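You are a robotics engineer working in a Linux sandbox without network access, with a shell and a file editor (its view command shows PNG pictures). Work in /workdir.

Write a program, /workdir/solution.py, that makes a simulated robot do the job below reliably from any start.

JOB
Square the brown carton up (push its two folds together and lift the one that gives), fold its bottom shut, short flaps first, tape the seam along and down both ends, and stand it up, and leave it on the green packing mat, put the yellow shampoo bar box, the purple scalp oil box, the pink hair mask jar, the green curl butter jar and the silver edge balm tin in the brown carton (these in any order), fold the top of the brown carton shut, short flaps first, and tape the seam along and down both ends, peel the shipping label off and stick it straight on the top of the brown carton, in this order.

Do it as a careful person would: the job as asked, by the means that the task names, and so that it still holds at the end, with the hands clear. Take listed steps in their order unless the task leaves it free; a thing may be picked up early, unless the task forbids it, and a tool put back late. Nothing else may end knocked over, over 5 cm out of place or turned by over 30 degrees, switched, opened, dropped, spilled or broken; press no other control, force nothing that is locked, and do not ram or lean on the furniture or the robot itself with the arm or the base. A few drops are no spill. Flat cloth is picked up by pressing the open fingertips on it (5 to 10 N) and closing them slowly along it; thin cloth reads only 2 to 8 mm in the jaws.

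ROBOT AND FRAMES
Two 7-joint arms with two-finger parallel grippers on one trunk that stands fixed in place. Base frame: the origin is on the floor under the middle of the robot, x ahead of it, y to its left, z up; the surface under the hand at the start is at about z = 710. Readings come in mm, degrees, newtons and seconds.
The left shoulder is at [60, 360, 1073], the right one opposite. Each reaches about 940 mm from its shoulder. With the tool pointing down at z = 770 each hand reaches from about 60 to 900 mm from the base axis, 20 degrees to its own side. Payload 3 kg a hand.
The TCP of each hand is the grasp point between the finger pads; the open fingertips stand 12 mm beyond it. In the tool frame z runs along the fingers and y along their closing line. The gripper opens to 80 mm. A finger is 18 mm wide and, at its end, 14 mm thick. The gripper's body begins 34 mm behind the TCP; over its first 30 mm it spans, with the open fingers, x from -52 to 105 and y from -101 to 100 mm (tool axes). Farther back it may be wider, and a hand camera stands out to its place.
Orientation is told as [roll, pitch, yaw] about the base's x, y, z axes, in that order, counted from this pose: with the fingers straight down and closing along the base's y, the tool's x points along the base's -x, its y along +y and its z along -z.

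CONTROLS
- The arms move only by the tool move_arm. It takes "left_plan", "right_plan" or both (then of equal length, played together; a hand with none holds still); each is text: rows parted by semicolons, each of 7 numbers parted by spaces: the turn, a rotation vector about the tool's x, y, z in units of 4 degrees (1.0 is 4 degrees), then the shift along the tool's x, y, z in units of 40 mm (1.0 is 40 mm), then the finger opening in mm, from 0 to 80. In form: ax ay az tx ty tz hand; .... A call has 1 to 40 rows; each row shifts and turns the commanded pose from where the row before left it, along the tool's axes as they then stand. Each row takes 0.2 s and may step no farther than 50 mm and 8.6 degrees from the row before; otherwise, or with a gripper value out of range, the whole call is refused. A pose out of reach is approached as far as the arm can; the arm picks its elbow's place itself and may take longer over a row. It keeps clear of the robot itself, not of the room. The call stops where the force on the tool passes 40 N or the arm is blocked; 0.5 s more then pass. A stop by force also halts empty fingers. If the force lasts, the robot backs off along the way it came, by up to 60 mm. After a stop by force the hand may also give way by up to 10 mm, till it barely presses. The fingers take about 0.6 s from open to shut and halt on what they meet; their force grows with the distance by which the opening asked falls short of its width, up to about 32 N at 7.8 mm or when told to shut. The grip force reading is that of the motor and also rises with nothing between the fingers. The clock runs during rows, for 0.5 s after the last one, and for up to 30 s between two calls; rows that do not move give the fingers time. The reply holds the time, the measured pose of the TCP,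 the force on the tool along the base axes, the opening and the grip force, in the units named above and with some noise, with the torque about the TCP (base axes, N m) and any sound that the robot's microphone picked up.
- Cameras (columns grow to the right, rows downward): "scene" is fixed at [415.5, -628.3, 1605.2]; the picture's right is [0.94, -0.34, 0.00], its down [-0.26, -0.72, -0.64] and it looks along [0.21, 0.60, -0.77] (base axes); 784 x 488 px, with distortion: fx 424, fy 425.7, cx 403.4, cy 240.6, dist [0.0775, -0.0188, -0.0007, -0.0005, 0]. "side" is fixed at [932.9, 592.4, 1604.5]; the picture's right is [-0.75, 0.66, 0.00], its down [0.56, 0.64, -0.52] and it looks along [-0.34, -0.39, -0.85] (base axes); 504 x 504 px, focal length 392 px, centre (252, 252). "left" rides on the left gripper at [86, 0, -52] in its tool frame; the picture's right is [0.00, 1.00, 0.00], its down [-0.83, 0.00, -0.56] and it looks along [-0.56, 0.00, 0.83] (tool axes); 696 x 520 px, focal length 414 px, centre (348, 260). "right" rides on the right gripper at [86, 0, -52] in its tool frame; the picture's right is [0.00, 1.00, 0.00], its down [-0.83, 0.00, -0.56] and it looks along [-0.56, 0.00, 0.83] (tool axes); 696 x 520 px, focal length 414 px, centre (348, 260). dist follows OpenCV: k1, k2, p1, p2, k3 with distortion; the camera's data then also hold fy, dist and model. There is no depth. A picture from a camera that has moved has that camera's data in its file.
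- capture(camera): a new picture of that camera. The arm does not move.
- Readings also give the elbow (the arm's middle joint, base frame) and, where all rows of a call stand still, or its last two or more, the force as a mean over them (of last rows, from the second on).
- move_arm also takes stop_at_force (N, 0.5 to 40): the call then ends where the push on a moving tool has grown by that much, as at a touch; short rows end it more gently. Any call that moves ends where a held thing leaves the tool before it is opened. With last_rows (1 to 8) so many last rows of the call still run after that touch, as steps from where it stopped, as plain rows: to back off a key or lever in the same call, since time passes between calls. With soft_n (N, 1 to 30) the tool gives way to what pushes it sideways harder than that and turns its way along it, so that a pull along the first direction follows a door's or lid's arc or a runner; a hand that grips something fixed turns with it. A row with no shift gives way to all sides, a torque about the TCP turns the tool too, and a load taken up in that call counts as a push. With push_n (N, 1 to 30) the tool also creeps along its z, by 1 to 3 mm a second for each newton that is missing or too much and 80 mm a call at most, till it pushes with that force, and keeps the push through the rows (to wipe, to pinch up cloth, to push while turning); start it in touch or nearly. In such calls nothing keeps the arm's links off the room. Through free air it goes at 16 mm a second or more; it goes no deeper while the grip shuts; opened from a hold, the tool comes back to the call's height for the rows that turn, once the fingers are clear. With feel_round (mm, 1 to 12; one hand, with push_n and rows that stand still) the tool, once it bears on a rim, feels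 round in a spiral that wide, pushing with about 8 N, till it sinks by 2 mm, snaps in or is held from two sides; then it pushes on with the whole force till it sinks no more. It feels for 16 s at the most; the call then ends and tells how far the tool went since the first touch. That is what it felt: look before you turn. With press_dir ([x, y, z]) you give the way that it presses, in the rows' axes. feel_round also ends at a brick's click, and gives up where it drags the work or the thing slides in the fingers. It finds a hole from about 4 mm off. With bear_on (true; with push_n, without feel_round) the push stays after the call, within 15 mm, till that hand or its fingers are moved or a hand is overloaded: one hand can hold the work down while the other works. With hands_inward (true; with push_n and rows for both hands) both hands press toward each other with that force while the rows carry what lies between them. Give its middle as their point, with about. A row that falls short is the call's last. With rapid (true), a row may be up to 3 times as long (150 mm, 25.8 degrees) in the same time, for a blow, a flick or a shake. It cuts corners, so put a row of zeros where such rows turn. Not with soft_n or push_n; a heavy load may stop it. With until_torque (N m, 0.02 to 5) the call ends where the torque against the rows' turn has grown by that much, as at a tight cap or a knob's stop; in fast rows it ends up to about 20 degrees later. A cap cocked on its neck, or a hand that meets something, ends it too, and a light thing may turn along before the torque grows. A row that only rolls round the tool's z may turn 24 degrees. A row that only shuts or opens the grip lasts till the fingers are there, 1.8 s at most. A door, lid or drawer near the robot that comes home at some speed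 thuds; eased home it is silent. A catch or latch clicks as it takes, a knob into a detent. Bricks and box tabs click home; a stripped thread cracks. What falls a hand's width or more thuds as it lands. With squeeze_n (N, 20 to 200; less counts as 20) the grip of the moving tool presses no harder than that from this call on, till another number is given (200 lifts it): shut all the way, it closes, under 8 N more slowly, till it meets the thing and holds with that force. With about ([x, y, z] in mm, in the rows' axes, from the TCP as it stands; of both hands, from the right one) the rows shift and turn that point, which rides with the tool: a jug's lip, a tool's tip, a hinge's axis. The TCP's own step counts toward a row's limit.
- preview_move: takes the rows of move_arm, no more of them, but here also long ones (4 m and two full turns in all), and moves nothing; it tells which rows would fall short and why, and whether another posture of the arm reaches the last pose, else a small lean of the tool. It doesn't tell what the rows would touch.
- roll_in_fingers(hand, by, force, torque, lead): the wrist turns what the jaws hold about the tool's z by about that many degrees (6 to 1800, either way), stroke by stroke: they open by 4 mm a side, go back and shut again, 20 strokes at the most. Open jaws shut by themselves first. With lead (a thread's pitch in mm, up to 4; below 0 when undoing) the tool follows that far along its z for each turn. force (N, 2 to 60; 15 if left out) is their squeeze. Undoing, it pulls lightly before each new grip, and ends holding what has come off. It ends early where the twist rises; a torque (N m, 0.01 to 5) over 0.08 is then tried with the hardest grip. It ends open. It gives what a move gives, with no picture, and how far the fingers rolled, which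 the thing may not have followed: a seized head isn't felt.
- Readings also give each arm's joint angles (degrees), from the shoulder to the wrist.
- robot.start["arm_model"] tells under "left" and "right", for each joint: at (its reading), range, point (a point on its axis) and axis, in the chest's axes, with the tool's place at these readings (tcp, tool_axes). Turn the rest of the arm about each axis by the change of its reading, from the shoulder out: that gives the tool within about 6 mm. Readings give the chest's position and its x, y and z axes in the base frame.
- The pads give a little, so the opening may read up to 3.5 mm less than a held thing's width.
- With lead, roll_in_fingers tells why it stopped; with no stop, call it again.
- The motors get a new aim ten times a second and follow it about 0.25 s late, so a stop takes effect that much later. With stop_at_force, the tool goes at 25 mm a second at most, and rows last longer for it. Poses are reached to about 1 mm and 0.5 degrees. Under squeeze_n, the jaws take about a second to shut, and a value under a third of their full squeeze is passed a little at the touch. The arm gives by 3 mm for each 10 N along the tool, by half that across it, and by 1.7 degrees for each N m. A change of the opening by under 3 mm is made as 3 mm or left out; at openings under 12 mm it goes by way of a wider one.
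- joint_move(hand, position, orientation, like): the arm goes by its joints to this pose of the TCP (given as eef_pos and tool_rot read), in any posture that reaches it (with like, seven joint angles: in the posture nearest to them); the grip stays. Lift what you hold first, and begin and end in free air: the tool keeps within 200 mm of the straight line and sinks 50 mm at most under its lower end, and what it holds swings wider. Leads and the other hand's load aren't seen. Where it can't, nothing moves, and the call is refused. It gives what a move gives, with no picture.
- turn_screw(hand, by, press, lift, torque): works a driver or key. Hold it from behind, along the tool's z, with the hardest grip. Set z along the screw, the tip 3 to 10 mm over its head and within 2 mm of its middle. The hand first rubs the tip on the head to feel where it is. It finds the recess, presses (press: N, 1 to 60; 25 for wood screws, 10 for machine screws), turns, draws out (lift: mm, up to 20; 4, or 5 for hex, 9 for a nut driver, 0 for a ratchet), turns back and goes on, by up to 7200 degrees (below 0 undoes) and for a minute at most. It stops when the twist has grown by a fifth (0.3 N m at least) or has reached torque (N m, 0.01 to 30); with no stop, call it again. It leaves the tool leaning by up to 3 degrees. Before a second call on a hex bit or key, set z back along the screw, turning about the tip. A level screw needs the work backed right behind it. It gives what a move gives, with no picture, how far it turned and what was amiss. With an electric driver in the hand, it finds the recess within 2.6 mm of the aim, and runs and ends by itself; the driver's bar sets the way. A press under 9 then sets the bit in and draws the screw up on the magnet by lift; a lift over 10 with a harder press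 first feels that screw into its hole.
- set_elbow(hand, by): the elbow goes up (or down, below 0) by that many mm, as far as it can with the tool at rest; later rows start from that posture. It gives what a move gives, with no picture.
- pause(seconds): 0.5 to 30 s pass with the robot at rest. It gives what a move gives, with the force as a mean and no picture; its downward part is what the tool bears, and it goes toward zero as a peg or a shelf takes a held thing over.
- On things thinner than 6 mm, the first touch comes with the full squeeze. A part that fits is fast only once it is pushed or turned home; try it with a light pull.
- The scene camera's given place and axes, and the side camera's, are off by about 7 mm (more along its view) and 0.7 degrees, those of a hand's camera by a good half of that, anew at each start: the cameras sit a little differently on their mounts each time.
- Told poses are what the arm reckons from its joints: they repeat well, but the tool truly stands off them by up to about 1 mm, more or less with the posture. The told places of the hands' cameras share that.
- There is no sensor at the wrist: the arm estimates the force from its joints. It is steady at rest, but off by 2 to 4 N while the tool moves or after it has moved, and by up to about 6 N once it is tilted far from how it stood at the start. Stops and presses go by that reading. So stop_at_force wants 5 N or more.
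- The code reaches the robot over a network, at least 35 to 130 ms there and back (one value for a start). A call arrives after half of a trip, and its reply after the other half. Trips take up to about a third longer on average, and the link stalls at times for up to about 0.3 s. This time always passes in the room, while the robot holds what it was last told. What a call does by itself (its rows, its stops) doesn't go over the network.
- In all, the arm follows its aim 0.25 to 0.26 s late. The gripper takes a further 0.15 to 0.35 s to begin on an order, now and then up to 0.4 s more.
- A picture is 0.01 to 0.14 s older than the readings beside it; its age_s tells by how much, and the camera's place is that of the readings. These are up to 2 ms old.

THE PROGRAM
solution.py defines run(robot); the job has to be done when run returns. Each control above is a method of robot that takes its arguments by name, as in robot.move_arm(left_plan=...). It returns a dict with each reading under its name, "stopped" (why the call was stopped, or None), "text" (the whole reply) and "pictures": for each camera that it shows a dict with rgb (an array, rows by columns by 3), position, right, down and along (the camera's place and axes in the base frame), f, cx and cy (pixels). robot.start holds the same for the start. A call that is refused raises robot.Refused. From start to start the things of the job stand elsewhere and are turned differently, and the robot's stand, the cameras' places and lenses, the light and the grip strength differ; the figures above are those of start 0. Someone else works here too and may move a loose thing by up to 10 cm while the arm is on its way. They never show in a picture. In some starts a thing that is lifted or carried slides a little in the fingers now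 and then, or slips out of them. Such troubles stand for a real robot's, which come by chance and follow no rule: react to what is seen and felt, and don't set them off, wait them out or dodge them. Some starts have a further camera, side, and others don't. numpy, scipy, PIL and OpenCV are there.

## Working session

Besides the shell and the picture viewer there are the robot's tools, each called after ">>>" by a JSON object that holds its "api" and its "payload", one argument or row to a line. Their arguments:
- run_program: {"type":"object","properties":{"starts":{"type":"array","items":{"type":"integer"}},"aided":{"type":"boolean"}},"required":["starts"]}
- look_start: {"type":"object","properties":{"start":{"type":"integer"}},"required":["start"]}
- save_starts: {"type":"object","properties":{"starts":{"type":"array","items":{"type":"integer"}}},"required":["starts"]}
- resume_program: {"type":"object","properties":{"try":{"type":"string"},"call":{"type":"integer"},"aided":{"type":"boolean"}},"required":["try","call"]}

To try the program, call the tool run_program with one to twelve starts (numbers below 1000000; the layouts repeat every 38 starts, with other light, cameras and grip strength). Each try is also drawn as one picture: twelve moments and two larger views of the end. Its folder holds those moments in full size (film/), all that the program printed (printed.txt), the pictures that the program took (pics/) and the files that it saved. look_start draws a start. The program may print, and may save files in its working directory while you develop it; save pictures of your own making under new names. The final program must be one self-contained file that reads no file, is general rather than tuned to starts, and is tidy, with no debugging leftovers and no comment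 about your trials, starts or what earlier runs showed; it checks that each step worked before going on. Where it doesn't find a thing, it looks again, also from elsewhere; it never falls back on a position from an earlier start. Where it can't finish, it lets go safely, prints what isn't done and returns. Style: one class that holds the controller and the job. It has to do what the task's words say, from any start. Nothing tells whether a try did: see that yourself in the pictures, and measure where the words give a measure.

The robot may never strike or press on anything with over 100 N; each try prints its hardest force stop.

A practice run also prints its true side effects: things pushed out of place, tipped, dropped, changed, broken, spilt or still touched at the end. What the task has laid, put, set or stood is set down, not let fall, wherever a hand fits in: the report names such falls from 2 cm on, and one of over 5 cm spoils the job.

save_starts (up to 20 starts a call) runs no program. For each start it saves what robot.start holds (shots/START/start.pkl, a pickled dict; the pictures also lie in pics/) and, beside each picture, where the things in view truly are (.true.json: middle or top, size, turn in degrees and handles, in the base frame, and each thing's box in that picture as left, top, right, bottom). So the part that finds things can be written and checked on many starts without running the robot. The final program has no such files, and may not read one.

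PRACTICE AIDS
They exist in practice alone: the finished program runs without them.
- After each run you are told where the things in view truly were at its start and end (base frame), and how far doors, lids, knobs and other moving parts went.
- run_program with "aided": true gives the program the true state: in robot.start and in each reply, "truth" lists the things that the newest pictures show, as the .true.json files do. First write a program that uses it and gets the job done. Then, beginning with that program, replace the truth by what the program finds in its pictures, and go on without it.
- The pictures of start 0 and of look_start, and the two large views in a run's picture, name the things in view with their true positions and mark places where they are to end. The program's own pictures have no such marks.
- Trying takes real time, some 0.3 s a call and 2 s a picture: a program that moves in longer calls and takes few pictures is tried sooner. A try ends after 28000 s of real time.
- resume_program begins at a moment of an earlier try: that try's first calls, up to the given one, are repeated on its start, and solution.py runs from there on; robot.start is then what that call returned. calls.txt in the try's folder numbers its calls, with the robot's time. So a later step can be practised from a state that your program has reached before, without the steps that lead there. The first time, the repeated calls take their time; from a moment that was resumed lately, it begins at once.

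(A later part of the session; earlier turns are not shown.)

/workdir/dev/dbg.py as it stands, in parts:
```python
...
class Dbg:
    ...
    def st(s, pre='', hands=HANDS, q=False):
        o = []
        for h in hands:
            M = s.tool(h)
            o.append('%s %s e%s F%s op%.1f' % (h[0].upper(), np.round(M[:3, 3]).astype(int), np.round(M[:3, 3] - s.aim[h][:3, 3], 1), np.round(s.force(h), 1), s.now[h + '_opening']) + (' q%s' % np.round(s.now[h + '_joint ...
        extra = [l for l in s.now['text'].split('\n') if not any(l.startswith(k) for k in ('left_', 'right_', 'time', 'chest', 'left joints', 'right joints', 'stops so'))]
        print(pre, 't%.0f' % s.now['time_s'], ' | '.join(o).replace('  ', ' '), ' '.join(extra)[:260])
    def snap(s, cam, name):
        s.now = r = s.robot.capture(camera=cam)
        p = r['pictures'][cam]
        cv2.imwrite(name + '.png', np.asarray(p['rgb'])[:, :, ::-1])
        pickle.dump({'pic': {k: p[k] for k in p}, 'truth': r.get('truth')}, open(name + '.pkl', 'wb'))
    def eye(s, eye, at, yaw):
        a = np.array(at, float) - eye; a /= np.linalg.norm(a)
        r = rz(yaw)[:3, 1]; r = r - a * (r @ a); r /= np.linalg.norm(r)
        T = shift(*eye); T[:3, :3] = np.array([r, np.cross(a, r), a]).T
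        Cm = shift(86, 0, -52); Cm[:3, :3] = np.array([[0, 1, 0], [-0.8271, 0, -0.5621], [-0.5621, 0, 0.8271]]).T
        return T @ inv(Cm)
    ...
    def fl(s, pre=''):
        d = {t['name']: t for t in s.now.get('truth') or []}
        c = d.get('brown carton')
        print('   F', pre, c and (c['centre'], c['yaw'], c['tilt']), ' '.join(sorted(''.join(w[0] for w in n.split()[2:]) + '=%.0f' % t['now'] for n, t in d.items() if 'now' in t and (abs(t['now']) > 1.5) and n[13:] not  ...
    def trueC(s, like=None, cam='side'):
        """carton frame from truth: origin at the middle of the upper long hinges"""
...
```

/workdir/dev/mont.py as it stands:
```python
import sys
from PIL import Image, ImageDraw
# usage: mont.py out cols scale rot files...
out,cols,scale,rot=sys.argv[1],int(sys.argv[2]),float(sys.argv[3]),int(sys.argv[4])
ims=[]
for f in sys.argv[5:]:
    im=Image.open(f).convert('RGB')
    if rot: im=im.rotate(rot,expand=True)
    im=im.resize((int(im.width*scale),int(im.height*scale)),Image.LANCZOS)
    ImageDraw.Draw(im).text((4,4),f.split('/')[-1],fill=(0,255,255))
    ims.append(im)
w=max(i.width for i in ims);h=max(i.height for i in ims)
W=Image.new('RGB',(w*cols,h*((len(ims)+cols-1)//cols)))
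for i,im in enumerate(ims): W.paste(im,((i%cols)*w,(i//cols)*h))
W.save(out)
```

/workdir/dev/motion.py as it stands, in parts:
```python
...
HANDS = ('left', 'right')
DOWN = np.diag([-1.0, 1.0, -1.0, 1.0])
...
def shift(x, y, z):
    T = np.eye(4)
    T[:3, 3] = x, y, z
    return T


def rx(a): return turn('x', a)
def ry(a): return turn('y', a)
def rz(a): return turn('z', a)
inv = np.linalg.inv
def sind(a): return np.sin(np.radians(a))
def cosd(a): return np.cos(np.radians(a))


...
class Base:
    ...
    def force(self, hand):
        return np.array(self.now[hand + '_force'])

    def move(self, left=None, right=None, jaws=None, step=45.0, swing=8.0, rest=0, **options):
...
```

```bash
cd /workdir
cut -c1-200 runs/027_start0/printed.txt | head -24; cut -c1-200 runs/030_start0/printed.txt | head -40; cat dev/e19.py dev/e20.py
```

```text
a100 t116 L [648 148 895] e[-0.4 -0.1 1.8] F[-0.8 2.4 5.6] op79.8 | R [634 -63 895] e[0.2 0.8 1.3] F[-1.6 -1.1 2.3] op79.8 
   F  ([564.0, 46.0, 838.0], -90.0, 90) lbf=90 rbf=91 rw=88
held 30 t147 L [648 148 895] e[-0.3 -0.1 1.4] F[-0.1 2.3 5. ] op79.8 | R [634 -63 895] e[0.3 0.9 1.3] F[-1.2 -0.6 1.7] op79.8 
   F  ([564.0, 46.0, 838.0], -90.0, 90) lbf=90 rbf=91 rw=88
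a30 t149 L [650 183 935] e[-0.5 -0.1 0.5] F[ 0.3 0.6 -0.4] op80.1 | R [631 -99 934] e[ 0.2 0.6 -0.3] F[-0.5 0.6 -1.4] op80.1 
   F  ([564.0, 46.0, 838.0], -90.0, 90) lbf=52 rbf=52 rw=88
held 10 t160 L [650 183 935] e[-0.4 -0.2 0.6] F[ 0.3 0.5 -0.3] op80.1 | R [631 -99 934] e[ 0.2 0.6 -0.1] F[-0.5 0.5 -1.4] op80.1 
   F  ([564.0, 46.0, 838.0], -90.0, 90) lbf=52 rbf=52 rw=88
a100 t162 L [648 148 895] e[-0.1 0.5 1.8] F[0.3 4.8 4.1] op79.8 | R [634 -63 895] e[0.3 0.6 1.5] F[-1.9 -2.  1.9] op79.8 
   F  ([564.0, 46.0, 838.0], -90.0, 90) lbf=90 rbf=90 rw=87
held 30 t193 L [648 148 895] e[-0.1 0.3 1.4] F[0.4 4.1 3.9] op79.8 | R [634 -63 895] e[0.4 0.6 1.4] F[-1.4 -1.8 1.5] op79.8 
   F  ([564.0, 46.0, 838.0], -90.0, 90) lbf=90 rbf=90 rw=87
held 30 t223 L [648 148 895] e[-0.1 0.2 1.4] F[0.1 3.1 3.5] op79.8 | R [634 -63 895] e[0.4 0.7 1.4] F[-1.2 -1.7 1.5] op79.8 
   F  ([564.0, 46.0, 838.0], -90.0, 90) lbf=90 rbf=90 rw=87
a30 t226 L [650 184 935] e[-0.5 0.1 0.4] F[ 1.6 1.5 -0.7] op80.1 | R [631 -99 934] e[ 0.3 0.9 -0.5] F[-0.2 0.2 -1.9] op80.1 
   F  ([564.0, 46.0, 838.0], -90.0, 90) lbf=52 rbf=52 rw=87
a120 t228 L [648 150 882] e[-0.3 -1.6 2.7] F[ 1.6 -1.1 5.4] op80.1 | R [634 -65 881] e[0.5 2.5 1.8] F[0.4 2.4 3.9] op80.1 
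   F  ([564.0, 46.0, 838.0], -90.0, 90) lbf=108 rbf=109 rw=88
a130 t229 L [649 152 875] e[-0.3 -2.7 1.6] F[ 0.7 -2.4 4.3] op80.1 | R [633 -68 875] e[0.3 3.6 1.6] F[1.1 4.1 2.8] op80.1 
   F  ([564.0, 46.0, 838.0], -90.0, 90) lbf=119 rbf=119 rw=88
a140 t230 L [648 157 868] e[-1.4 -2.9 0.6] F[ 1. -3.4 2.9] op80.1 | R [632 -73 868] e[-0.3 3.3 0.7] F[0.1 3.7 1.5] op80.1 
   F  ([563.0, 46.0, 838.0], -90.0, 90) lbf=130 rbf=131 rw=88
a150 t231 L [649 163 863] e[-0.5 -2.9 0.7] F[-0.9 -4.2 1.9] op80.1 | R [632 -78 863] e[-0.1 3.6 0.4] F[-0.2 4.2 -0.1] op80.1 
   F  ([564.0, 46.0, 838.0], -90.0, 90) lbf=140 rbf=141 rw=88
a120 t117 L [646 151 882] e[ 0.1 -1.  2.5] F[-0.5 0.2 6.7] op80.1 | R [636 -66 882] e[0.1 1.8 2.8] F[ 0.8 -0.1 3.3] op79.8 
   F  ([564.0, 46.0, 838.0], -90.0, 90) lbf=109 rbf=108 rw=88
a30 t125 L [647 184 935] e[-0.3 0.2 0.8] F[1.4 0.7 0.1] op80.1 | R [ 634 -100 934] e[-0.1 0.2 0. ] F[ 0.6 0.7 -2.7] op80.1 
   F  ([562.0, 46.0, 838.0], -91.0, 90) lbf=64 rbf=64 rw=88
   C [639.  42. 838.] 89.0 87.5
pinched t132 L [717 96 951] e[-0.6 -0.  0.7] F[-0.1 0.2 -0.4] op3.1 | R [561 -11 950] e[ 0.3 0.5 -0.2] F[ 0.1 1.4 -1.8] op3.1 
   F  ([562.0, 46.0, 838.0], -91.0, 90) lbf=64 rbf=64 rw=88
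turned t136 L [565 120 951] e[-0.1 0.6 0.3] F[ 0.9 -0.8 0. ] op3.1 | R [675 -35 950] e[ 0.2 0.7 -0.5] F[-0.1 2.6 0.2] op3.1 
   F  ([618.0, -35.0, 839.0], 0.0, 90) lbf=64 rbf=64 rw=88
   C [621.  42. 838.] 180.0 88.6
above t141 L [ 621  77 1011] e[-0.2 -0.3 0.8] F[-0.8 1.3 1.2] op80.1 | R [ 656 -70 1031] e[ 0.2 -0.1 -0.6] F[-1.8 -0.9 -1.7] op79.8 
shorts t144 L [622 78 891] e[0.6 0.1 3.2] F[1.2 0.5 6.6] op80.1 | R [656 -65 961] e[ 0.3 0. -0.2] F[-0.9 0.7 -0.2] op79.8 
   F  ([619.0, -35.0, 838.0], 0.0, 90) lbf=101 rbf=100 rw=88
a10 t145 L [622 79 890] e[0.7 1.7 2.7] F[0.2 3.4 6.6] op80.1 | R [657 -39 961] e[ 0.7 -1.1 -0.5] F[-0.8 -2.8 0. ] op79.8 
   F  ([619.0, -33.0, 839.0], 0.0, 90) fbf=7 lbf=102 rbf=101 rw=88
a30 t146 L [622 80 890] e[1.1 2.1 2.4] F[-0.5 6.5 5.5] op79.8 | R [657 -19 955] e[ 1.2 -2.4 0.5] F[-0.6 -5.9 1.2] op79.8 
   F  ([617.0, -23.0, 847.0], 0.0, 93) bbf=2 btf=3 fbf=14 lbf=104 rbf=104 rw=87
a60 t147 L [622 79 889] e[0.9 1.4 2. ] F[0.4 5.2 3.9] op79.8 | R [658  5 934] e[ 1.7 -1.7 3.7] F[ 0.9 -6.  6. ] op79.8 
   F  ([618.0, -15.0, 838.0], 0.0, 91) bbf=4 btf=13 fbf=42 lbf=101 rbf=101 rw=87
a85 t149 L [622 76 890] e[ 0.9 -1.2 2.6] F[ 2.4 -0.9 5.1] op79.8 | R [657 14 917] e[1.2 1.7 6.4] F[ 0.9 0.5 10.5] op79.5 
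   F  ([618.0, -17.0, 838.0], 0.0, 90) bbf=3 btf=12 fbf=67 ftf=2 lbf=101 rbf=100 rw=87
a92 t150 L [622 76 890] e[ 0.6 -1.7 2.9] F[ 1.9 -1.5 5.3] op79.8 | R [657 15 911] e[1. 1.9 5.9] F[0.3 2. 9.9] op79.5 
   F  ([618.0, -19.0, 838.0], 0.0, 90) bbf=2 btf=10 fbf=78 ftf=3 lbf=101 rbf=100 rw=87
a98 t150 L [622 76 890] e[ 0.5 -1.7 2.9] F[ 1. -1.7 5.8] op79.8 | R [657 15 906] e[1.1 2.6 5.1] F[1. 3.2 7.3] op79.5 
   F  ([618.0, -20.0, 838.0], 0.0, 90) bbf=2 btf=10 fbf=88 ftf=3 lbf=101 rbf=100 rw=87
left out t152 L [585 148 962] e[-0.6 -0.2 0.2] F[1.4 1.9 0.8] op80.1 | R [657 14 905] e[0.9 1.2 4.2] F[-1.1 -0.4 7.8] op79.5 
   F  ([617.0, -21.0, 838.0], 0.0, 90) fbf=90 ftf=3 lbf=90 rbf=90 rw=88
a10 t154 L [586 124 963] e[0.3 2.3 1.4] F[1.7 7.9 2. ] op80.1 | R [657 12 905] e[ 1.1 -0.3 4.3] F[-1.5 -5.4 8.1] op79.5 
   F  ([617.0, -22.0, 838.0], 0.0, 90) bbf=18 fbf=90 ftf=4 lbf=90 rbf=90 rw=88
a30 t155 L [586 103 955] e[0. 2.6 0.5] F[1.1 7.9 0.3] op80.1 | R [657 11 906] e[ 1.2 -1.2 4.6] F[-2.5 -6.6 9. ] op79.5 
   F  ([617.0, -23.0, 838.0], 0.0, 90) bbf=36 fbf=90 ftf=4 lbf=90 rbf=90 rw=88
a60 t156 L [586 79 932] e[0.4 2.2 1.8] F[1.3 6.8 3.4] op79.8 | R [657 11 905] e[ 1.2 -1.  4.4] F[-2.7 -6.9 9.5] op79.8 
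   F  ([618.0, -23.0, 838.0], 1.0, 90) bbf=62 fbf=90 ftf=5 lbf=90 rbf=90 rw=87
a85 t157 L [586 73 914] e[0.4 1.1 3.1] F[1.7 3.6 5.1] op79.8 | R [657 12 905] e[1.1 0.1 4.1] F[-0.7 -4.3 8.1] op79.8 
   F  ([617.0, -22.0, 838.0], 1.0, 90) bbf=82 fbf=90 ftf=4 lbf=90 rbf=90 rw=87
a92 t158 L [586 72 908] e[0.4 0.9 2.5] F[1.5 3.7 4.6] op80.1 | R [657 13 905] e[1.1 0.4 4.1] F[-0.9 -4.1 8.6] op79.8 
   F  ([617.0, -22.0, 838.0], 1.0, 90) bbf=88 fbf=90 ftf=4 lbf=90 rbf=90 rw=87
a98 t159 L [586 72 905] e[0.2 0.4 4.2] F[0.7 3. 6.9] op80.1 | R [657 13 905] e[1.1 0.3 4. ] F[-0.2 -4.2 8.4] op79.8 
   F  ([617.0, -22.0, 838.0], 1.0, 90) bbf=90 fbf=90 ftf=4 lbf=90 rbf=90 rw=87
held t164 L [586 72 905] e[0.2 0.4 4.2] F[0.5 3. 6.8] op80.1 | R [657 13 905] e[1.2 0.3 4. ] F[ 0. -4.1 8.2] op79.8 
class X(Base, Dbg): pass
def run(robot):
    b = X(robot)
    C = shift(640.5, 42.5, 889) @ rz(-4.5)
    b.jmove('left', shift(600, 260, 1050) @ DOWN, [0, 10, 0, 120, 0, 60, 0]); b.st('jm', ['left'], q=True)
    def push(side, a, r=42, gap=0):
        u = 105 - r * sind(a) + (3.5 + gap) * cosd(a); z = r * cosd(a) + (3.5 + gap) * sind(a)
        corner = 54 if a < 85 else 42
        return C @ shift(0, side * u, z) @ rx(-side * 5) @ shift(0, side * corner, 12) @ DOWN
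    def both(*a, **k): return [push(s, *a, **k) for s in (1, -1)]
    b.move(*[shift(0, 0, 80) @ p for p in both(0, gap=15)], jaws={'left': 80, 'right': 80})
    b.move(*both(0, gap=12)); b.st('ready', q=True); b.snap('left', 'l0'); b.snap('side', 's0')
    def arc(angles):
        b.move([push(1, a) for a in angles], [push(-1, a) for a in angles], step=12); b.st('a%d' % angles[-1]); b.fl()
    arc([0, 15, 30]); arc([45, 60]); arc([75, 84, 90]); arc([84, 70, 50, 30])
    arc([50, 70, 84, 90]); b.now = robot.pause(seconds=8); b.st('held'); arc([84, 70, 50, 30])
    arc([50, 70, 84, 90, 100]); arc([110]); arc([90, 84, 70, 50, 30])
class X(Base, Dbg): pass
def run(robot):
    b = X(robot)
    b.jaws = {'left': 80, 'right': 80}
    C = shift(641, 42, 889) @ rz(-4.0)
    def push(side, a, r=42, gap=0):
        u = 105 - r * sind(a) + (3.5 + gap) * cosd(a); z = r * cosd(a) + (3.5 + gap) * sind(a)
        corner = 54 if a < 85 else 42
        return C @ shift(0, side * u, z) @ rx(-side * 5) @ shift(0, side * corner, 12) @ DOWN
    def arc(angles, **k):
        b.move([push(1, a, **k) for a in angles], [push(-1, a, **k) for a in angles], step=12); b.st('a%d' % angles[-1]); b.fl()
    def wait(t):
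        b.now = robot.pause(seconds=t); b.st('held %d' % t); b.fl()
    arc([50, 70, 84, 90, 100]); wait(30); arc([90, 84, 70, 50, 30]); wait(10)
    arc([50, 70, 84, 90, 100]); wait(30); wait(30);  arc([90, 84, 70, 50, 30])
    arc([50, 70, 84, 90, 100, 110, 120]); arc([130]); arc([140]); b.snap('side', 's0'); b.snap('left', 'l0'); arc([150]); wait(3); arc([140, 120, 100, 90, 84, 70, 50, 30]); wait(10)
```

```bash
cd /workdir; cat >> dev/motion.py <<'E'


def touch(point, normal, R, half=9.0):
    corner = min((R[:3, :3] @ [x, 0, 12] for x in (-half, half)), key=lambda c: c @ normal)
    return shift(*(np.asarray(point, float) - corner)) @ R
E
cat > dev/e35.py <<'E'
class X(Base, Dbg): pass
def run(robot):
    b = X(robot)
    b.jaws = {'left': 80, 'right': 40}
    C = shift(645, 40.5, 813) @ rz(-1)
    def splay(side, a, gap=0, r=55):
        n = np.array([0, -cosd(a), sind(a)])
        p = np.array([0, 105 + r * sind(a), r * cosd(a)]) + gap * n
        return C @ rz(0 if side > 0 else 180) @ touch(p, n, rx(-max(a - 90, 0) / 3) @ rz(-90) @ DOWN)
    b.move(*[shift(0, 0, 100) @ splay(s, 0, 15) for s in (1, -1)], jaws={'left': 80, 'right': 80}); b.st('over', q=True)
    b.move(*[splay(s, 0, 10) for s in (1, -1)], step=25)
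    def arc(angles, **k):
        ok = b.move([splay(1, a, **k) for a in angles], [splay(-1, a, **k) for a in angles], step=12); b.st('a%d' % angles[-1]); b.fl()
        return ok and max(np.linalg.norm(b.force(h)) for h in HANDS) < 14
    b.snap('scene', 'c0')
    for angles in ([0, 15, 30], [45, 60], [75, 90], [100], [110], [120], [130], [140]):
        if not arc(angles): break
    b.now = robot.pause(seconds=4); b.snap('scene', 'c1')
    arc(list(range(angles[-1] - 15, 30, -15)))
    b.move(*[shift(0, 30 * s, 150) @ b.aim[h] for s, h in zip((1, -1), HANDS)]); b.snap('side', 's1'); b.fl()
    b.now = robot.pause(seconds=10); b.fl()
E
cat dev/motion.py dev/dbg.py dev/e35.py > solution.py
```

```text
(no output)
```

>>> {"api": "resume_program", "payload": {
  "try": "040_start0",
  "call": 218,
  "aided": true
}}

```text
start 0: the program ran to its end; ended at 373 s after 17 calls; force stops 0; side effects: none; picture: runs/042_start0/film.png
truly, at the start (base frame, mm): brown carton middle [675.0, 123.0, 714.0], turned -85.0 degrees; green packing mat top [660.0, 55.0, 712.0], turned -90.0 degrees; yellow shampoo bar box middle [687.0, 489.0, 725.0], turned -23.0 degrees; brown carton inside top [631.0, 119.0, 790.0], turned -85.0 degrees; purple scalp oil box middle [729.0, 384.0, 727.0], turned -65.0 degrees; pink hair mask jar middle [592.0, 341.0, 731.0], turned 34.0 degrees; green curl butter jar middle [403.0, 332.0, 731.0], turned 111.0 degrees; silver edge balm tin middle [920.0, 211.0, 724.0], turned 70.0 degrees; shipping label middle [706.0, -417.0, 785.0], turned -95.0 degrees; brown carton back bottom flap middle [600.0, -34.0, 723.0], turned to 0.0 degrees (shut 90.0, open 0.0); brown carton right bottom flap middle [607.0, -64.0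, 716.0], turned to -0.0 degrees (shut 90.0, open 0.0); brown carton back wall middle [689.0, -26.0, 723.0], turned to 178.0 degrees (shut 90.0, open 0.0); brown carton front bottom flap middle [586.0, 115.0, 714.0], turned to 0.0 degrees (shut 90.0, open 0.0); brown carton right wall middle [692.0, -56.0, 716.0], turned to 2.0 degrees (shut 90.0, open 0.0); brown carton left bottom flap middle [588.0, 146.0, 720.0], turned to 0.0 degrees (shut 90.0, open 0.0); red tape gun middle [620.0, -250.0, 739.0], turned 0.0 degrees
truly, at the end (base frame, mm): brown carton middle [570.0, 44.0, 764.0], turned 86.0 degrees; green packing mat top [660.0, 55.0, 712.0], turned -90.0 degrees; yellow shampoo bar box middle [687.0, 489.0, 725.0], turned -23.0 degrees; brown carton inside top [646.0, 39.0, 720.0], turned 86.0 degrees; purple scalp oil box middle [729.0, 384.0, 727.0], turned -65.0 degrees; pink hair mask jar middle [582.0, 354.0, 731.0], turned 51.0 degrees; green curl butter jar middle [403.0, 332.0, 731.0], turned 111.0 degrees; silver edge balm tin middle [920.0, 211.0, 724.0], turned 70.0 degrees; shipping label middle [706.0, -417.0, 785.0], turned -95.0 degrees; brown carton left top flap middle [640.0, -102.0, 817.0], turned to -81.4 degrees (shut 90.0, open 0.0); brown carton right top flap middle [654.0, 187.0, 815.0], turned to -83.7 degrees (shut 90.0, open 0.0); brown carton front top flap middle [570.0, 44.0, 853.0], turned to -0.1 degrees (shut 90.0, open 0.0); brown carton back top flap middle [723.0, 41.0, 853.0], turned to 1.2 degrees (shut 90.0, open 0.0); brown carton right wall middle [653.0, 149.0, 764.0], turned to 87.5 degrees (shut 90.0, open 0.0); brown carton left wall middle [640.0, -64.0, 764.0], turned to 87.5 degrees (shut 90.0, open 0.0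); brown carton back wall middle [723.0, 41.0, 764.0], turned to 92.5 degrees (shut 90.0, open 0.0)
truly, parts that move: brown carton back bottom flap turns from 90 (shut) to 0 (open) degrees: 0 at the start, 0 to 90 on the way, 90 at the end; brown carton right bottom flap turns from 90 (shut) to 0 (open) degrees: -0 at the start, -0 to 89.8 on the way, 89.8 at the end; brown carton back wall turns from 90 (shut) to 0 (open) degrees: 178 at the start, 92.5 to 178 on the way, 92.5 at the end; brown carton front bottom flap turns from 90 (shut) to 0 (open) degrees: 0 at the start, 0 to 90.1 on the way, 90.1 at the end; brown carton right wall turns from 90 (shut) to 0 (open) degrees: 2 at the start, 2 to 87.5 on the way, 87.5 at the end; brown carton left bottom flap turns from 90 (shut) to 0 (open) degrees: 0 at the start, 0 to 89.8 on the way, 89.8 at the end; brown carton front top flap turns from 90 (shut) to 0 (open) degrees: -0.1 at the start, -0.1 to -0.1 on the way, -0.1 at the end; brown carton right top flap turns from 90 (shut) to 0 (open) degrees: -0 at the start, -142.5 to -0 on the way, -83.7 at the end
over t342 L [647 123 981] e[0.2 1.1 1.2] F[ 0.9 1.8 -0.6] op80.1 q[-28 32 57 104 -31 60 -49] | R [643 -39 980] e[-0.4 1.4 0.1] F[-0.5 0.3 -2.7] op80.1 q[ 15 26 16 97 -8 58 -55] 
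a30 t346 L [647 163 874] e[ 0.2 -1.  1.6] F[ 0.4 -4.1 2.3] op80.1 | R [642 -80 875] e[-0.7 2.8 2.1] F[-0.2 4.4 -0.1] op80.1 
   F  ([570.0, 43.0, 764.0], 87.0, 90) lbf=90 ltf=-27 rbf=90 rtf=-27 rw=88
a60 t347 L [648 184 854] e[ 0.2 -0.2 1.8] F[ 0.5 -0.3 5.8] op80.1 | R [ 642 -101 855] e[-0.4 1.9 2.2] F[0. 2.3 1.8] op80.1 
   F  ([570.0, 43.0, 764.0], 87.0, 90) lbf=90 ltf=-57 rbf=90 rtf=-57 rw=88
a90 t349 L [648 209 827] e[-0. -0.4 1.7] F[ 1. -2.1 3.5] op80.1 | R [ 642 -127 827] e[-0.4 1.3 1.6] F[0.2 1.8 2.2] op80.1 
   F  ([570.0, 44.0, 764.0], 87.0, 90) lbf=90 ltf=-89 rbf=90 rtf=-89 rw=88
a100 t350 L [649 210 817] e[0.7 1.2 2.1] F[-1.9 1.8 4.5] op80.1 | R [ 642 -128 817] e[-0.1 0.  2.4] F[ 0.1 -0.4 1.8] op80.1 
   F  ([570.0, 44.0, 764.0], 87.0, 90) lbf=90 ltf=-97 rbf=90 rtf=-98 rw=88
a110 t350 L [649 208 806] e[0.8 1. 1.4] F[0.9 2.6 4.1] op79.8 | R [ 642 -126 807] e[ 0.3 -0.  2.2] F[ 0.7 -0.6 2.1] op79.8 
   F  ([570.0, 44.0, 764.0], 87.0, 90) lbf=90 ltf=-107 rbf=90 rtf=-109 rw=88
a120 t351 L [648 206 797] e[0.6 1.4 1.5] F[0.9 2.5 4. ] op80.1 | R [ 642 -123 797] e[-0.6 0.3 1.2] F[ 0. -0.7 1.2] op80.1 
   F  ([570.0, 44.0, 764.0], 86.0, 90) lbf=90 ltf=-118 rbf=90 rtf=-120 rw=88
a130 t352 L [648 200 788] e[0.4 1.2 1.2] F[0.5 2.5 2.8] op79.8 | R [ 642 -118 789] e[-0.3 0.2 1.6] F[-1.7 0.2 1.8] op80.1 
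   F  ([570.0, 44.0, 764.0], 87.0, 90) bbf=90 lbf=90 ltf=-129 rbf=90 rtf=-131 rw=88
a140 t353 L [648 194 781] e[0.6 1.1 1. ] F[1.6 3.6 3. ] op80.1 | R [ 642 -112 781] e[-0.4 -0.2 1.5] F[ 0.2 -2.  1.3] op80.1 
   F  ([570.0, 44.0, 764.0], 86.0, 90) bbf=90 lbf=90 ltf=-138 rbf=90 rtf=-142 rw=88
a35 t361 L [647 168 871] e[ 0.1 -0.2 1.1] F[ 1.  2.2 -1.1] op80.1 | R [643 -86 871] e[-0.2 0.7 1.2] F[-1.4 0.2 -1.1] op80.1 
   F  ([570.0, 44.0, 764.0], 86.0, 90) lbf=90 ltf=-81 rbf=90 rtf=-84 rw=88
   F  ([570.0, 44.0, 764.0], 86.0, 90) ltf=-81 rtf=-84 rw=88
   F  ([570.0, 44.0, 764.0], 86.0, 90) ltf=-81 rtf=-84 rw=88
```

```bash
cd /workdir
tail -1 runs/042_start0/calls.txt; python3 - <<'E'
import json,glob,numpy as np
for s in range(38):
    d={}
    for f in glob.glob(f'/workdir/shots/{s}/pics/*.true.json'):
        j=json.load(open(f)); 
        for t in (j if isinstance(j,list) else j['things']): d[t['name']]=t
    m=d.get('green packing mat'); o=[]
    for n in ('yellow shampoo bar box','purple scalp oil box','pink hair mask jar','green curl butter jar','silver edge balm tin'):
        t=d.get(n)
        o.append('%s(%d,%d|%d)'%(n[0:2],t['centre'][0],t['centre'][1],np.hypot(t['centre'][0]-60,t['centre'][1]-360)) if t else n[:2]+'?')
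    c=d.get('brown carton')
    print(s,m and (m.get('centre') or m.get('top'))[:2],c and (c['centre'][:2],c['yaw']),' '.join(o))
E
cat > dev/e36.py <<'E'
class X(Base, Dbg): pass
def run(robot):
    b = X(robot)
    b.jaws = {'left': 80, 'right': 80}
    C = shift(646.5, 42.5, 817) @ rz(86)
    def pinch(C, z=62, far=0, near=0):
        return [C @ rz(y) @ shift(-55, 76.75, 0) @ rx(-a) @ shift(0, 0, z) @ DOWN for y, a in ((180, far), (0, near))]
    b.move(*pinch(C, 130), jaws={'left': 40, 'right': 40})
    b.move(*pinch(C), step=25); b.move(jaws={'left': 0, 'right': 0}); b.st('pinched'); b.fl()
    C = shift(640, 45, 817) @ rz(90)
    b.move(*pinch(C), step=10)
    for f, n in ((12, 15), (25, 35)):
        b.move(*pinch(C, 62, f, n), step=10, swing=4); b.st('roll', q=True); b.fl()
    b.now = robot.pause(seconds=3)
    b.move(*pinch(C, 62, 9, 15), step=10, swing=4)
    b.move(jaws={'left': 40, 'right': 40}); b.move(*pinch(C, 130, 9, 15)); b.move(shift(550, 300, 1000) @ DOWN, shift(520, -330, 1000) @ DOWN)
    F = b.trueC(90) @ rz(-90); F[2, 3] = 0; b.fl()
    def show():
        b.now = robot.capture(camera='side')
        print([(t['name'].split()[0], np.round((inv(F) @ np.r_[t['centre'], 1])[:3]).tolist(), t['tilt']) for t in b.now['truth'] if t['name'].split()[0] in ('pink', 'green', 'yellow', 'purple', 'silver') and 'mat' not in t['name'] and t['centre'][1] < 170]); b.fl()
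    def load(x, y, top, R, v, u, yaw, sigma, low, width):
        T = shift(x, y, top) @ R
        b.move([shift(0, 0, 230) @ T, shift(0, 0, 40) @ T], jaws={'left': 80}); b.move(T, step=20)
        b.move(jaws={'left': 0}); b.move(shift(-60 * (x > 800), 0, 230) @ T, rest=1); b.st('held', ['left'], q=True)
        P = lambda z, u=u: F @ shift(v, u, z) @ rx(sigma) @ rz(yaw) @ DOWN
        b.move([shift(600, 280, 980) @ rz(yaw * 0.7) @ DOWN, P(970), P(860)]); b.st('over', ['left'], q=True)
        b.move(P(800), step=12); b.st('800', ['left']); b.fl()
        b.move(P(low), step=5, stop_at_force=6); b.st('low', ['left']); b.fl()
        b.move(jaws={'left': width + 8}, rest=1); b.move([P(830), P(970), shift(600, 280, 980) @ rz(yaw * 0.6) @ DOWN], step=25); show()
    load(920, 211, 736, rz(-10) @ ry(-28) @ DOWN, 22, 10, 0, 8, 755, 50)
    load(582, 354, 752, DOWN, 22, -58, 0, -12, 755, 52)
    load(687 + 16 * cosd(-23), 489 + 16 * sind(-23), 740, rz(-23) @ DOWN, -22, -10, -180, -8, 755, 50)
    load(403, 332, 752, rz(-90) @ DOWN, -22, 58, -180, 12, 755, 52)
    load(729, 384, 744, rz(-65) @ DOWN, 20, 8, 0, 5, 770, 34)
    b.move(b.eye([560, 45, 1000], [640, 45, 730], 0)); b.snap('left', 'l0')
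E
cat dev/motion.py dev/dbg.py dev/e36.py > solution.py; python3 - <<'E'
import json
j=json.load(open('/workdir/shots/0/pics/000_scene.true.json'))
for t in (j if isinstance(j,list) else j['things']):
    if 'box' in t['name'] or 'tin' in t['name']: print(t)
E
```

```text
235 373.4 s pause
0 [660.0, 55.0] ([675.0, 123.0], -85.0) ye(687,489|640) pu(729,384|669) pi(592,341|532) gr(403,332|344) si(920,211|872)
1 [760.0, 155.0] ([697.0, 243.0], -147.0) ye(585,519|548) pu(792,544|754) pi(881,450|825) gr(654,613|645) si(782,408|723)
2 [610.0, 105.0] ([637.0, 166.0], -97.0) ye(767,472|715) pu(629,429|573) pi(377,135|388) gr(537,554|514) si(344,316|287)
3 [610.0, 105.0] ([625.0, 136.0], -84.0) ye(650,475|601) pu(739,345|679) pi(489,379|429) gr(755,495|707) si(624,353|564)
4 [610.0, -45.0] ([503.0, -34.0], -174.0) ye(499,333|439) pu(753,284|697) pi(686,390|626) gr(460,235|419) si(615,210|574)
5 [660.0, 55.0] None ye(673,339|613) pu(375,311|318) pi(554,406|496) gr(680,501|635) si(779,321|720)
6 [610.0, 5.0] ([487.0, -74.0], 135.0) ye(410,311|353) pu(760,350|700) pi(713,249|662) gr(621,450|568) si(534,427|478)
7 [710.0, 105.0] None ye(610,415|552) pu(736,415|678) pi(468,290|413) gr(587,560|563) si(893,416|834)
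8 [610.0, 155.0] ([483.0, 209.0], -114.0) ye(403,434|350) pu(720,446|665) pi(584,609|580) gr(457,580|453) si(773,224|725)
9 [660.0, 105.0] ([685.0, 154.0], -89.0) ye(664,420|606) pu(673,570|647) pi(572,389|512) gr(380,273|331) si(894,503|846)
10 [610.0, 5.0] ([598.0, 20.0], -108.0) ye(642,393|582) pu(686,288|630) pi(575,299|518) gr(411,170|399) si(395,77|438)
11 [710.0, 155.0] ([722.0, 176.0], -116.0) ye(657,536|622) pu(824,467|771) pi(517,131|511) gr(460,267|410) si(713,447|658)
12 [610.0, 5.0] None ye(598,275|544) pu(824,301|766) pi(724,407|665) gr(489,456|439) si(341,174|336)
13 [610.0, 105.0] ([595.0, 131.0], -77.0) ye(468,506|433) pu(585,529|551) pi(539,407|481) gr(417,211|386) si(713,361|653)
14 [660.0, 55.0] ([653.0, 0.0], 162.0) ye(514,292|459) pu(393,355|333) pi(495,472|449) gr(900,438|843) si(877,230|827)
15 [610.0, 55.0] ([613.0, 102.0], -161.0) ye(435,295|380) pu(713,411|654) pi(391,390|332) gr(439,506|406) si(593,364|533)
16 [660.0, 55.0] ([637.0, 128.0], -90.0) ye(705,293|648) pu(861,334|801) pi(435,63|478) gr(612,356|552) si(424,183|404)
17 [610.0, 5.0] ([602.0, -33.0], -149.0) ye(841,340|781) pu(709,398|650) pi(496,443|443) gr(463,328|404) si(609,305|551)
18 [660.0, 55.0] ([674.0, 55.0], 152.0) ye(584,443|530) pu(856,410|797) pi(417,226|381) gr(657,329|597) si(750,466|698)
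19 [610.0, 5.0] ([507.0, -6.0], 167.0) ye(378,316|321) pu(740,249|689) pi(724,319|665) gr(542,348|482) si(830,312|771)
20 [710.0, 105.0] None ye(677,552|646) pu(902,491|852) pi(852,365|792) gr(663,363|603) si(582,404|523)
21 [610.0, -45.0] None ye(631,221|587) pu(730,212|686) pi(493,267|442) gr(720,328|660) si(366,50|435)
22 [610.0, 5.0] ([641.0, 58.0], -90.0) ye(849,314|790) pu(734,372|674) pi(342,191|328) gr(493,421|437) si(655,256|604)
23 [660.0, 155.0] ([672.0, 181.0], -110.0) ye(653,620|647) pu(784,450|729) pi(575,424|518) gr(663,429|606) si(454,95|474)
24 [610.0, 5.0] ([646.0, 50.0], -93.0) ye(527,248|480) pu(543,450|491) pi(501,357|441) gr(357,234|322) si(684,265|631)
25 [610.0, 5.0] ([577.0, 69.0], -94.0) ye(606,290|550) pu(840,321|780) pi(380,71|431) gr(371,299|316) si(652,412|594)
26 [660.0, 105.0] ([633.0, 120.0], -78.0) ye(654,545|622) pu(854,391|794) pi(448,248|403) gr(500,396|441) si(648,425|591)
27 [660.0, 155.0] ([644.0, 168.0], -92.0) ye(501,569|488) pu(795,533|755) pi(468,83|493) gr(440,397|381) si(681,483|633)
28 [660.0, 55.0] ([624.0, 121.0], -99.0) ye(743,443|688) pu(681,324|622) pi(469,297|413) gr(538,427|482) si(459,169|442)
29 [660.0, 5.0] ([641.0, 48.0], -82.0) ye(654,446|600) pu(692,280|637) pi(505,448|453) gr(445,248|400) si(368,231|333)
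30 [610.0, -45.0] None ye(339,102|380) pu(648,247|598) pi(487,392|428) gr(794,310|735) si(614,395|555)
31 [660.0, 55.0] ([652.0, 71.0], -171.0) ye(743,396|683) pu(854,385|794) pi(408,258|362) gr(555,455|504) si(789,292|732)
32 [610.0, 5.0] ([606.0, 19.0], -91.0) ye(678,326|618) pu(512,317|454) pi(428,-56|555) gr(401,276|351) si(555,483|510)
33 [610.0, 55.0] ([477.0, 107.0], -6.0) ye(570,358|510) pu(697,382|637) pi(443,322|384) gr(604,497|560) si(510,449|458)
34 [610.0, 55.0] ([643.0, 117.0], -89.0) ye(551,345|491) pu(834,363|774) pi(523,436|469) gr(678,366|618) si(391,177|378)
35 [610.0, 5.0] ([482.0, -65.0], 170.0) ye(588,469|539) pu(843,379|783) pi(378,193|359) gr(456,377|396) si(576,261|525)
36 [610.0, 105.0] ([546.0, 133.0], -87.0) ye(673,441|618) pu(564,428|508) pi(446,371|386) gr(592,568|571) si(716,354|656)
37 [660.0, 5.0] ([584.0, -130.0], -162.0) ye(660,373|600) pu(809,385|749) pi(403,196|380) gr(712,282|656) si(610,282|555)
{'name': 'yellow shampoo bar box', 'centre': [687.0, 489.0, 725.0], 'size': [68.0, 50.0, 30.0], 'yaw': -23.0, 'tilt': 0, 'foot_top_z': [710.0, 740.0], 'box': [358, 130, 382, 147]}
{'name': 'purple scalp oil box', 'centre': [729.0, 384.0, 727.0], 'size': [90.0, 34.0, 34.0], 'yaw': -65.0, 'tilt': 0, 'foot_top_z': [710.0, 744.0], 'box': [379, 142, 407, 168]}
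{'name': 'silver edge balm tin', 'centre': [920.0, 211.0, 724.0], 'size': [50.0, 50.0, 28.0], 'yaw': 70.0, 'tilt': 0, 'foot_top_z': [710.0, 738.0], 'box': [463, 168, 481, 186]}
```

```bash
cd /workdir; sed -i 's/load(687 + 16 \* cosd(-23), 489 + 16 \* sind(-23)/load(687 - 16 * cosd(-23), 489 - 16 * sind(-23)/' dev/e36.py; cat dev/motion.py dev/dbg.py dev/e36.py > solution.py
```

```text
(no output)
```

>>> {"api": "resume_program", "payload": {
  "try": "042_start0",
  "call": 235,
  "aided": true
}}

```text
start 0: the program ran to its end; ended at 502 s after 64 calls; force stops 0; side effects: pk butter was dropped, not set down; yellow shampoo bar box was let fall 3 cm into its place; pink hair mask jar was let fall 2 cm into its place; green curl butter jar was let fall 5 cm into its place; picture: runs/043_start0/film.png
truly, at the start (base frame, mm): brown carton middle [675.0, 123.0, 714.0], turned -85.0 degrees; green packing mat top [660.0, 55.0, 712.0], turned -90.0 degrees; yellow shampoo bar box middle [687.0, 489.0, 725.0], turned -23.0 degrees; brown carton inside top [631.0, 119.0, 790.0], turned -85.0 degrees; purple scalp oil box middle [729.0, 384.0, 727.0], turned -65.0 degrees; pink hair mask jar middle [592.0, 341.0, 731.0], turned 34.0 degrees; green curl butter jar middle [403.0, 332.0, 731.0], turned 111.0 degrees; silver edge balm tin middle [920.0, 211.0, 724.0], turned 70.0 degrees; shipping label middle [706.0, -417.0, 785.0], turned -95.0 degrees; brown carton back bottom flap middle [600.0, -34.0, 723.0], turned to 0.0 degrees (shut 90.0, open 0.0); brown carton right bottom flap middle [607.0, -64.0, 716.0], turned to -0.0 degrees (shut 90.0, open 0.0); brown carton back wall middle [689.0, -26.0, 723.0], turned to 178.0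 degrees (shut 90.0, open 0.0); brown carton front bottom flap middle [586.0, 115.0, 714.0], turned to 0.0 degrees (shut 90.0, open 0.0); brown carton right wall middle [692.0, -56.0, 716.0], turned to 2.0 degrees (shut 90.0, open 0.0); brown carton left bottom flap middle [588.0, 146.0, 720.0], turned to 0.0 degrees (shut 90.0, open 0.0); red tape gun middle [620.0, -250.0, 739.0], turned 0.0 degrees
truly, at the end (base frame, mm): brown carton middle [562.0, 33.0, 764.0], turned 85.0 degrees; green packing mat top [660.0, 55.0, 712.0], turned -90.0 degrees; yellow shampoo bar box middle [605.0, 23.0, 743.0], turned 160.0 degrees; brown carton inside top [638.0, 27.0, 720.0], turned 85.0 degrees; purple scalp oil box middle [658.0, 50.0, 763.0], turned -21.0 degrees; pink hair mask jar middle [661.0, -18.0, 740.0], turned 49.0 degrees; green curl butter jar middle [618.0, 109.0, 740.0], turned 22.0 degrees; silver edge balm tin middle [650.0, 61.0, 733.0], turned 80.0 degrees; shipping label middle [706.0, -417.0, 785.0], turned -95.0 degrees; brown carton front top flap middle [551.0, 34.0, 852.0], turned to -16.2 degrees (shut 90.0, open 0.0); brown carton back top flap middle [721.0, 26.0, 853.0], turned to -8.7 degrees (shut 90.0, open 0.0); brown carton right top flap middle [648.0, 174.0, 815.0], turned to -83.6 degrees (shut 90.0, open 0.0); brown carton back wall middle [715.0, 27.0, 764.0], turned to 92.5 degrees (shut 90.0, open 0.0); brown carton right wall middle [647.0, 136.0, 764.0], turned to 87.5 degrees (shut 90.0, open 0.0); brown carton left top flap middle [629.0, -114.0, 817.0], turned to -80.7 degrees (shut 90.0, open 0.0); brown carton left wall middle [630.0, -77.0, 764.0], turned to 87.5 degrees (shut 90.0, open 0.0)
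truly, parts that move: brown carton back bottom flap turns from 90 (shut) to 0 (open) degrees: 0 at the start, 0 to 90 on the way, 89.9 at the end; brown carton right bottom flap turns from 90 (shut) to 0 (open) degrees: -0 at the start, -0 to 89.8 on the way, 89.7 at the end; brown carton back wall turns from 90 (shut) to 0 (open) degrees: 178 at the start, 92.5 to 178 on the way, 92.5 at the end; brown carton front bottom flap turns from 90 (shut) to 0 (open) degrees: 0 at the start, 0 to 90.1 on the way, 90 at the end; brown carton right wall turns from 90 (shut) to 0 (open) degrees: 2 at the start, 2 to 87.5 on the way, 87.5 at the end; brown carton left bottom flap turns from 90 (shut) to 0 (open) degrees: 0 at the start, 0 to 89.8 on the way, 89.7 at the end; brown carton front top flap turns from 90 (shut) to 0 (open) degrees: -0.1 at the start, -33.5 to 0.2 on the way, -16.2 at the end; brown carton right top flap turns from 90 (shut) to 0 (open) degrees: -0 at the start, -142.5 to -0 on the way, -83.6 at the end
9 L [616 32 859] e[-0.4 -0.4 -0.7] F[0.4 1.5 0.5] op49.6 q[ -4  38  36 108 -22  38 -138] 
800 t451 L [616 32 800] e[-0.5 -0.4 0.3] F[0.8 0.8 3.1] op49.6 
   F  ([561.0, 25.0, 765.0], 87.0, 90) bbf=90 fbf=90 ftf=-16 lbf=90 rbf=90 rw=88
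low t452 L [616 31 790] e[0. 0. 0.] F[1. 1.5 0.5] op49.6 stopped in row 4 (left hand): the force on the tool changed by as much as was asked; the commanded pose now lies on the row's line, as far along as the tool got
   F  ([561.0, 24.0, 765.0], 87.0, 90) bbf=90 fbf=90 ftf=-16 lbf=90 rbf=90 rw=88
[('yellow', [-32.0, -25.0, 743.0], 39), ('pink', [24.0, -64.0, 740.0], 0), ('silver', [11.0, 12.0, 733.0], 10)]
   F  ([563.0, 26.0, 764.0], 86.0, 90) btf=-9 ftf=-16 ltf=-81 rbf=90 rtf=-83 rw=88
held t466 L [406 334 982] e[0. 0. 0.] F[ 0.3 1. -0.6] op50.4 q[ -23 -32  29 160  20  50 -101] 
over t469 L [616 99 860] e[-0.5 -0.6 0.3] F[0.7 0.7 0.3] op50.4 q[ -4  36  35 106 -38  55 -128] 
800 t471 L [617 101 813] e[ 0.6 0.6 13.4] F[-7.7 7.5 28.3] op50.7 
   F  ([563.0, 31.0, 764.0], 85.0, 90) btf=-9 fbf=90 ftf=-16 rbf=90 rtf=-83 rw=88
low t472 L [619 99 814] e[0. 0. 0.] F[-0.3 -0.2 5.8] op50.4 stopped in row 2 (left hand): the force on the tool changed by as much as was asked; the commanded pose now lies on the row's line, as far along as the tool got
   F  ([563.0, 31.0, 764.0], 85.0, 90) btf=-9 fbf=90 ftf=-16 rbf=90 rtf=-86 rw=88
[('yellow', [-33.0, -19.0, 743.0], 40), ('pink', [23.0, -60.0, 740.0], 0), ('green', [-20.0, 67.0, 740.0], 0), ('silver', [11.0, 17.0, 733.0], 10)]
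   F  ([563.0, 33.0, 764.0], 85.0, 90) btf=-9 ftf=-16 ltf=-81 rbf=90 rtf=-84 rw=88
held t487 L [729 383 974] e[-0.3 -1.1 0.3] F[0.3 0.5 0.2] op33.3 q[-19 28 20 96 -11 58 -61] 
over t491 L [657 49 860] e[-1.8 -0.8 0.4] F[-1.2 0.7 -0.4] op33.3 q[ 12 39 19 95 -21 51 41] 
800 t493 L [658 50 800] e[-0.9 0.  0.1] F[1.7 1.3 0.5] op33.3 
   F  ([562.0, 33.0, 764.0], 85.0, 90) bbf=90 btf=-9 fbf=90 ftf=-17 rbf=90 rw=88
low t494 L [657 50 799] e[0. 0. 0.] F[2. 0.9 1. ] op33.3 stopped in row 3 (left hand): the force on the tool changed by as much as was asked; the commanded pose now lies on the row's line, as far along as the tool got
   F  ([562.0, 33.0, 764.0], 85.0, 90) bbf=90 btf=-9 fbf=90 ftf=-17 rbf=90 rw=88
[('yellow', [-34.0, -19.0, 743.0], 38), ('purple', [19.0, 8.0, 763.0], 11), ('pink', [22.0, -60.0, 740.0], 0), ('green', [-21.0, 67.0, 740.0], 0), ('silver', [11.0, 19.0, 733.0], 11)]
   F  ([562.0, 33.0, 764.0], 85.0, 90) btf=-9 ftf=-16 ltf=-81 rbf=90 rtf=-84 rw=88
```

```bash
cd /workdir; cut -c1-200 runs/043_start0/printed.txt | head -40
```

```text
pinched t379 L [728 92 879] e[ 0.6 0.2 -0.4] F[0.1 1.8 0.7] op3.1 | R [566 -6 880] e[-0.1 1.  0.8] F[-0.2 0.9 -2. ] op3.1 
   F  ([571.0, 45.0, 764.0], 86.0, 90) bbf=90 ltf=-81 rtf=-84 rw=88
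roll t382 L [729 100 878] e[-0.4 -0.3 -0. ] F[0.5 1.6 1. ] op3.1 q[ -7 60 44 68 -34 77 -55] | R [547 -9 878] e[0.2 1.2 1.1] F[1.1 2.2 1.1] op3.1 q[ 26 22 10 124 -29 25 -30] 
   F  ([563.0, 43.0, 764.0], 90.0, 90) bbf=90 btf=-11 ftf=-14 ltf=-81 rtf=-84 rw=88
roll t383 L [741 100 874] e[0. 0. 0.] F[1.2 1.3 2.3] op3.1 q[ 11 74 28 28 -19 100 -66] | R [528 -9 869] e[0. 0. 0.] F[1.7 2.1 1.9] op3.1 q[ 51 21 -16 128 -76 15 19] left hand out of reach, approached 
   F  ([564.0, 42.0, 764.0], 90.0, 90) bbf=90 btf=-21 ftf=-34 ltf=-81 rtf=-84 rw=88
   C [638.8  42.  764. ] 90.0 87.5
   F  ([562.0, 42.0, 764.0], 90.0, 90) btf=-9 ftf=-15 ltf=-81 rtf=-84 rw=88
held t403 L [860 212 966] e[0.1 0.5 0.1] F[0.3 1.1 0.1] op46.8 q[ -2 44 15 81 -19 30 11] 
over t407 L [661 51 861] e[ 0.4 -0.7 1.2] F[0.6 1.5 1.5] op46.8 q[ 14 40 18 93 -23 54 42] 
800 t409 L [661 52 800] e[0.1 0.4 0.5] F[-0.7 0.9 0.2] op46.8 
   F  ([556.0, 26.0, 764.0], 85.0, 90) bbf=90 btf=-9 fbf=90 rbf=90 rtf=-83 rw=88
low t410 L [661 51 780] e[0. 0. 0.] F[0.7 1. 0.2] op46.8 stopped in row 6 (left hand): the force on the tool changed by as much as was asked; the commanded pose now lies on the row's line, as far alon
   F  ([560.0, 27.0, 764.0], 85.0, 89) bbf=90 btf=-9 fbf=90 lbf=90 rbf=90 rw=88
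[('silver', [6.0, 11.0, 733.0], 9)]
   F  ([559.0, 27.0, 765.0], 85.0, 90) btf=-9 ftf=-16 ltf=-81 rbf=90 rtf=-83 rw=88
held t423 L [581 354 981] e[-0.8 0.4 -0.6] F[ 0.3 1.4 -1.6] op50.4 q[-14  2 15 130 -1 48  1] 
over t426 L [661 -16 860] e[-0. -0.3 -0.4] F[0.7 1.7 0.5] op50.4 q[11 43 23 94 -7 40 33] 
800 t428 L [660 -16 800] e[-0.5 0.3 -0.4] F[1.1 0.9 1.2] op50.4 
   F  ([559.0, 27.0, 765.0], 85.0, 90) bbf=90 btf=-9 fbf=90 lbf=90 ltf=-81
low t430 L [661 -16 783] e[0. 0. 0.] F[0.5 0.7 0.4] op50.4 stopped in row 6 (left hand): the force on the tool changed by as much as was asked; the commanded pose now lies on the row's line, as far al
   F  ([561.0, 25.0, 764.0], 87.0, 90) bbf=90 btf=-9 fbf=90 lbf=90 ltf=-81
[('pink', [23.0, -65.0, 740.0], 0), ('silver', [8.0, 10.0, 733.0], 9)]
   F  ([561.0, 25.0, 765.0], 87.0, 90) btf=-9 ftf=-16 ltf=-81 rbf=90 rtf=-83 rw=88
held t444 L [670 496 967] e[-1.9 0.2 -2.8] F[ 0.8 1.6 -0.8] op49.6 q[-23 20 11 108 -5 52 -32] 
over t449 L [616 32 859] e[-0.4 -0.4 -0.7] F[0.4 1.5 0.5] op49.6 q[ -4  38  36 108 -22  38 -138] 
800 t451 L [616 32 800] e[-0.5 -0.4 0.3] F[0.8 0.8 3.1] op49.6 
   F  ([561.0, 25.0, 765.0], 87.0, 90) bbf=90 fbf=90 ftf=-16 lbf=90 rbf=90 rw=88
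low t452 L [616 31 790] e[0. 0. 0.] F[1. 1.5 0.5] op49.6 stopped in row 4 (left hand): the force on the tool changed by as much as was asked; the commanded pose now lies on the row's line, as far alon
   F  ([561.0, 24.0, 765.0], 87.0, 90) bbf=90 fbf=90 ftf=-16 lbf=90 rbf=90 rw=88
[('yellow', [-32.0, -25.0, 743.0], 39), ('pink', [24.0, -64.0, 740.0], 0), ('silver', [11.0, 12.0, 733.0], 10)]
   F  ([563.0, 26.0, 764.0], 86.0, 90) btf=-9 ftf=-16 ltf=-81 rbf=90 rtf=-83 rw=88
held t466 L [406 334 982] e[0. 0. 0.] F[ 0.3 1. -0.6] op50.4 q[ -23 -32  29 160  20  50 -101] 
over t469 L [616 99 860] e[-0.5 -0.6 0.3] F[0.7 0.7 0.3] op50.4 q[ -4  36  35 106 -38  55 -128] 
800 t471 L [617 101 813] e[ 0.6 0.6 13.4] F[-7.7 7.5 28.3] op50.7 
   F  ([563.0, 31.0, 764.0], 85.0, 90) btf=-9 fbf=90 ftf=-16 rbf=90 rtf=-83 rw=88
low t472 L [619 99 814] e[0. 0. 0.] F[-0.3 -0.2 5.8] op50.4 stopped in row 2 (left hand): the force on the tool changed by as much as was asked; the commanded pose now lies on the row's line, as far a
   F  ([563.0, 31.0, 764.0], 85.0, 90) btf=-9 fbf=90 ftf=-16 rbf=90 rtf=-86 rw=88
[('yellow', [-33.0, -19.0, 743.0], 40), ('pink', [23.0, -60.0, 740.0], 0), ('green', [-20.0, 67.0, 740.0], 0), ('silver', [11.0, 17.0, 733.0], 10)]
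   F  ([563.0, 33.0, 764.0], 85.0, 90) btf=-9 ftf=-16 ltf=-81 rbf=90 rtf=-84 rw=88
```

```bash
cd /workdir; ls runs/043_start0/film runs/043_start0/pics | head -40; python3 dev/mont.py v/m.png 3 1.2 0 $(ls runs/043_start0/pics/*side.png | tail -6)
```

```text
runs/043_start0/film:
00_338s.png
01_358s.png
02_358s.png
03_378s.png
04_398s.png
05_419s.png
06_419s.png
07_442s.png
08_466s.png
09_491s.png
10_491s.png
11_502s.png

runs/043_start0/pics:
307_side.json
307_side.png
318_side.json
318_side.png
329_side.json
329_side.png
340_side.json
340_side.png
351_side.json
351_side.png
362_side.json
362_side.png
364_left.json
364_left.png
```

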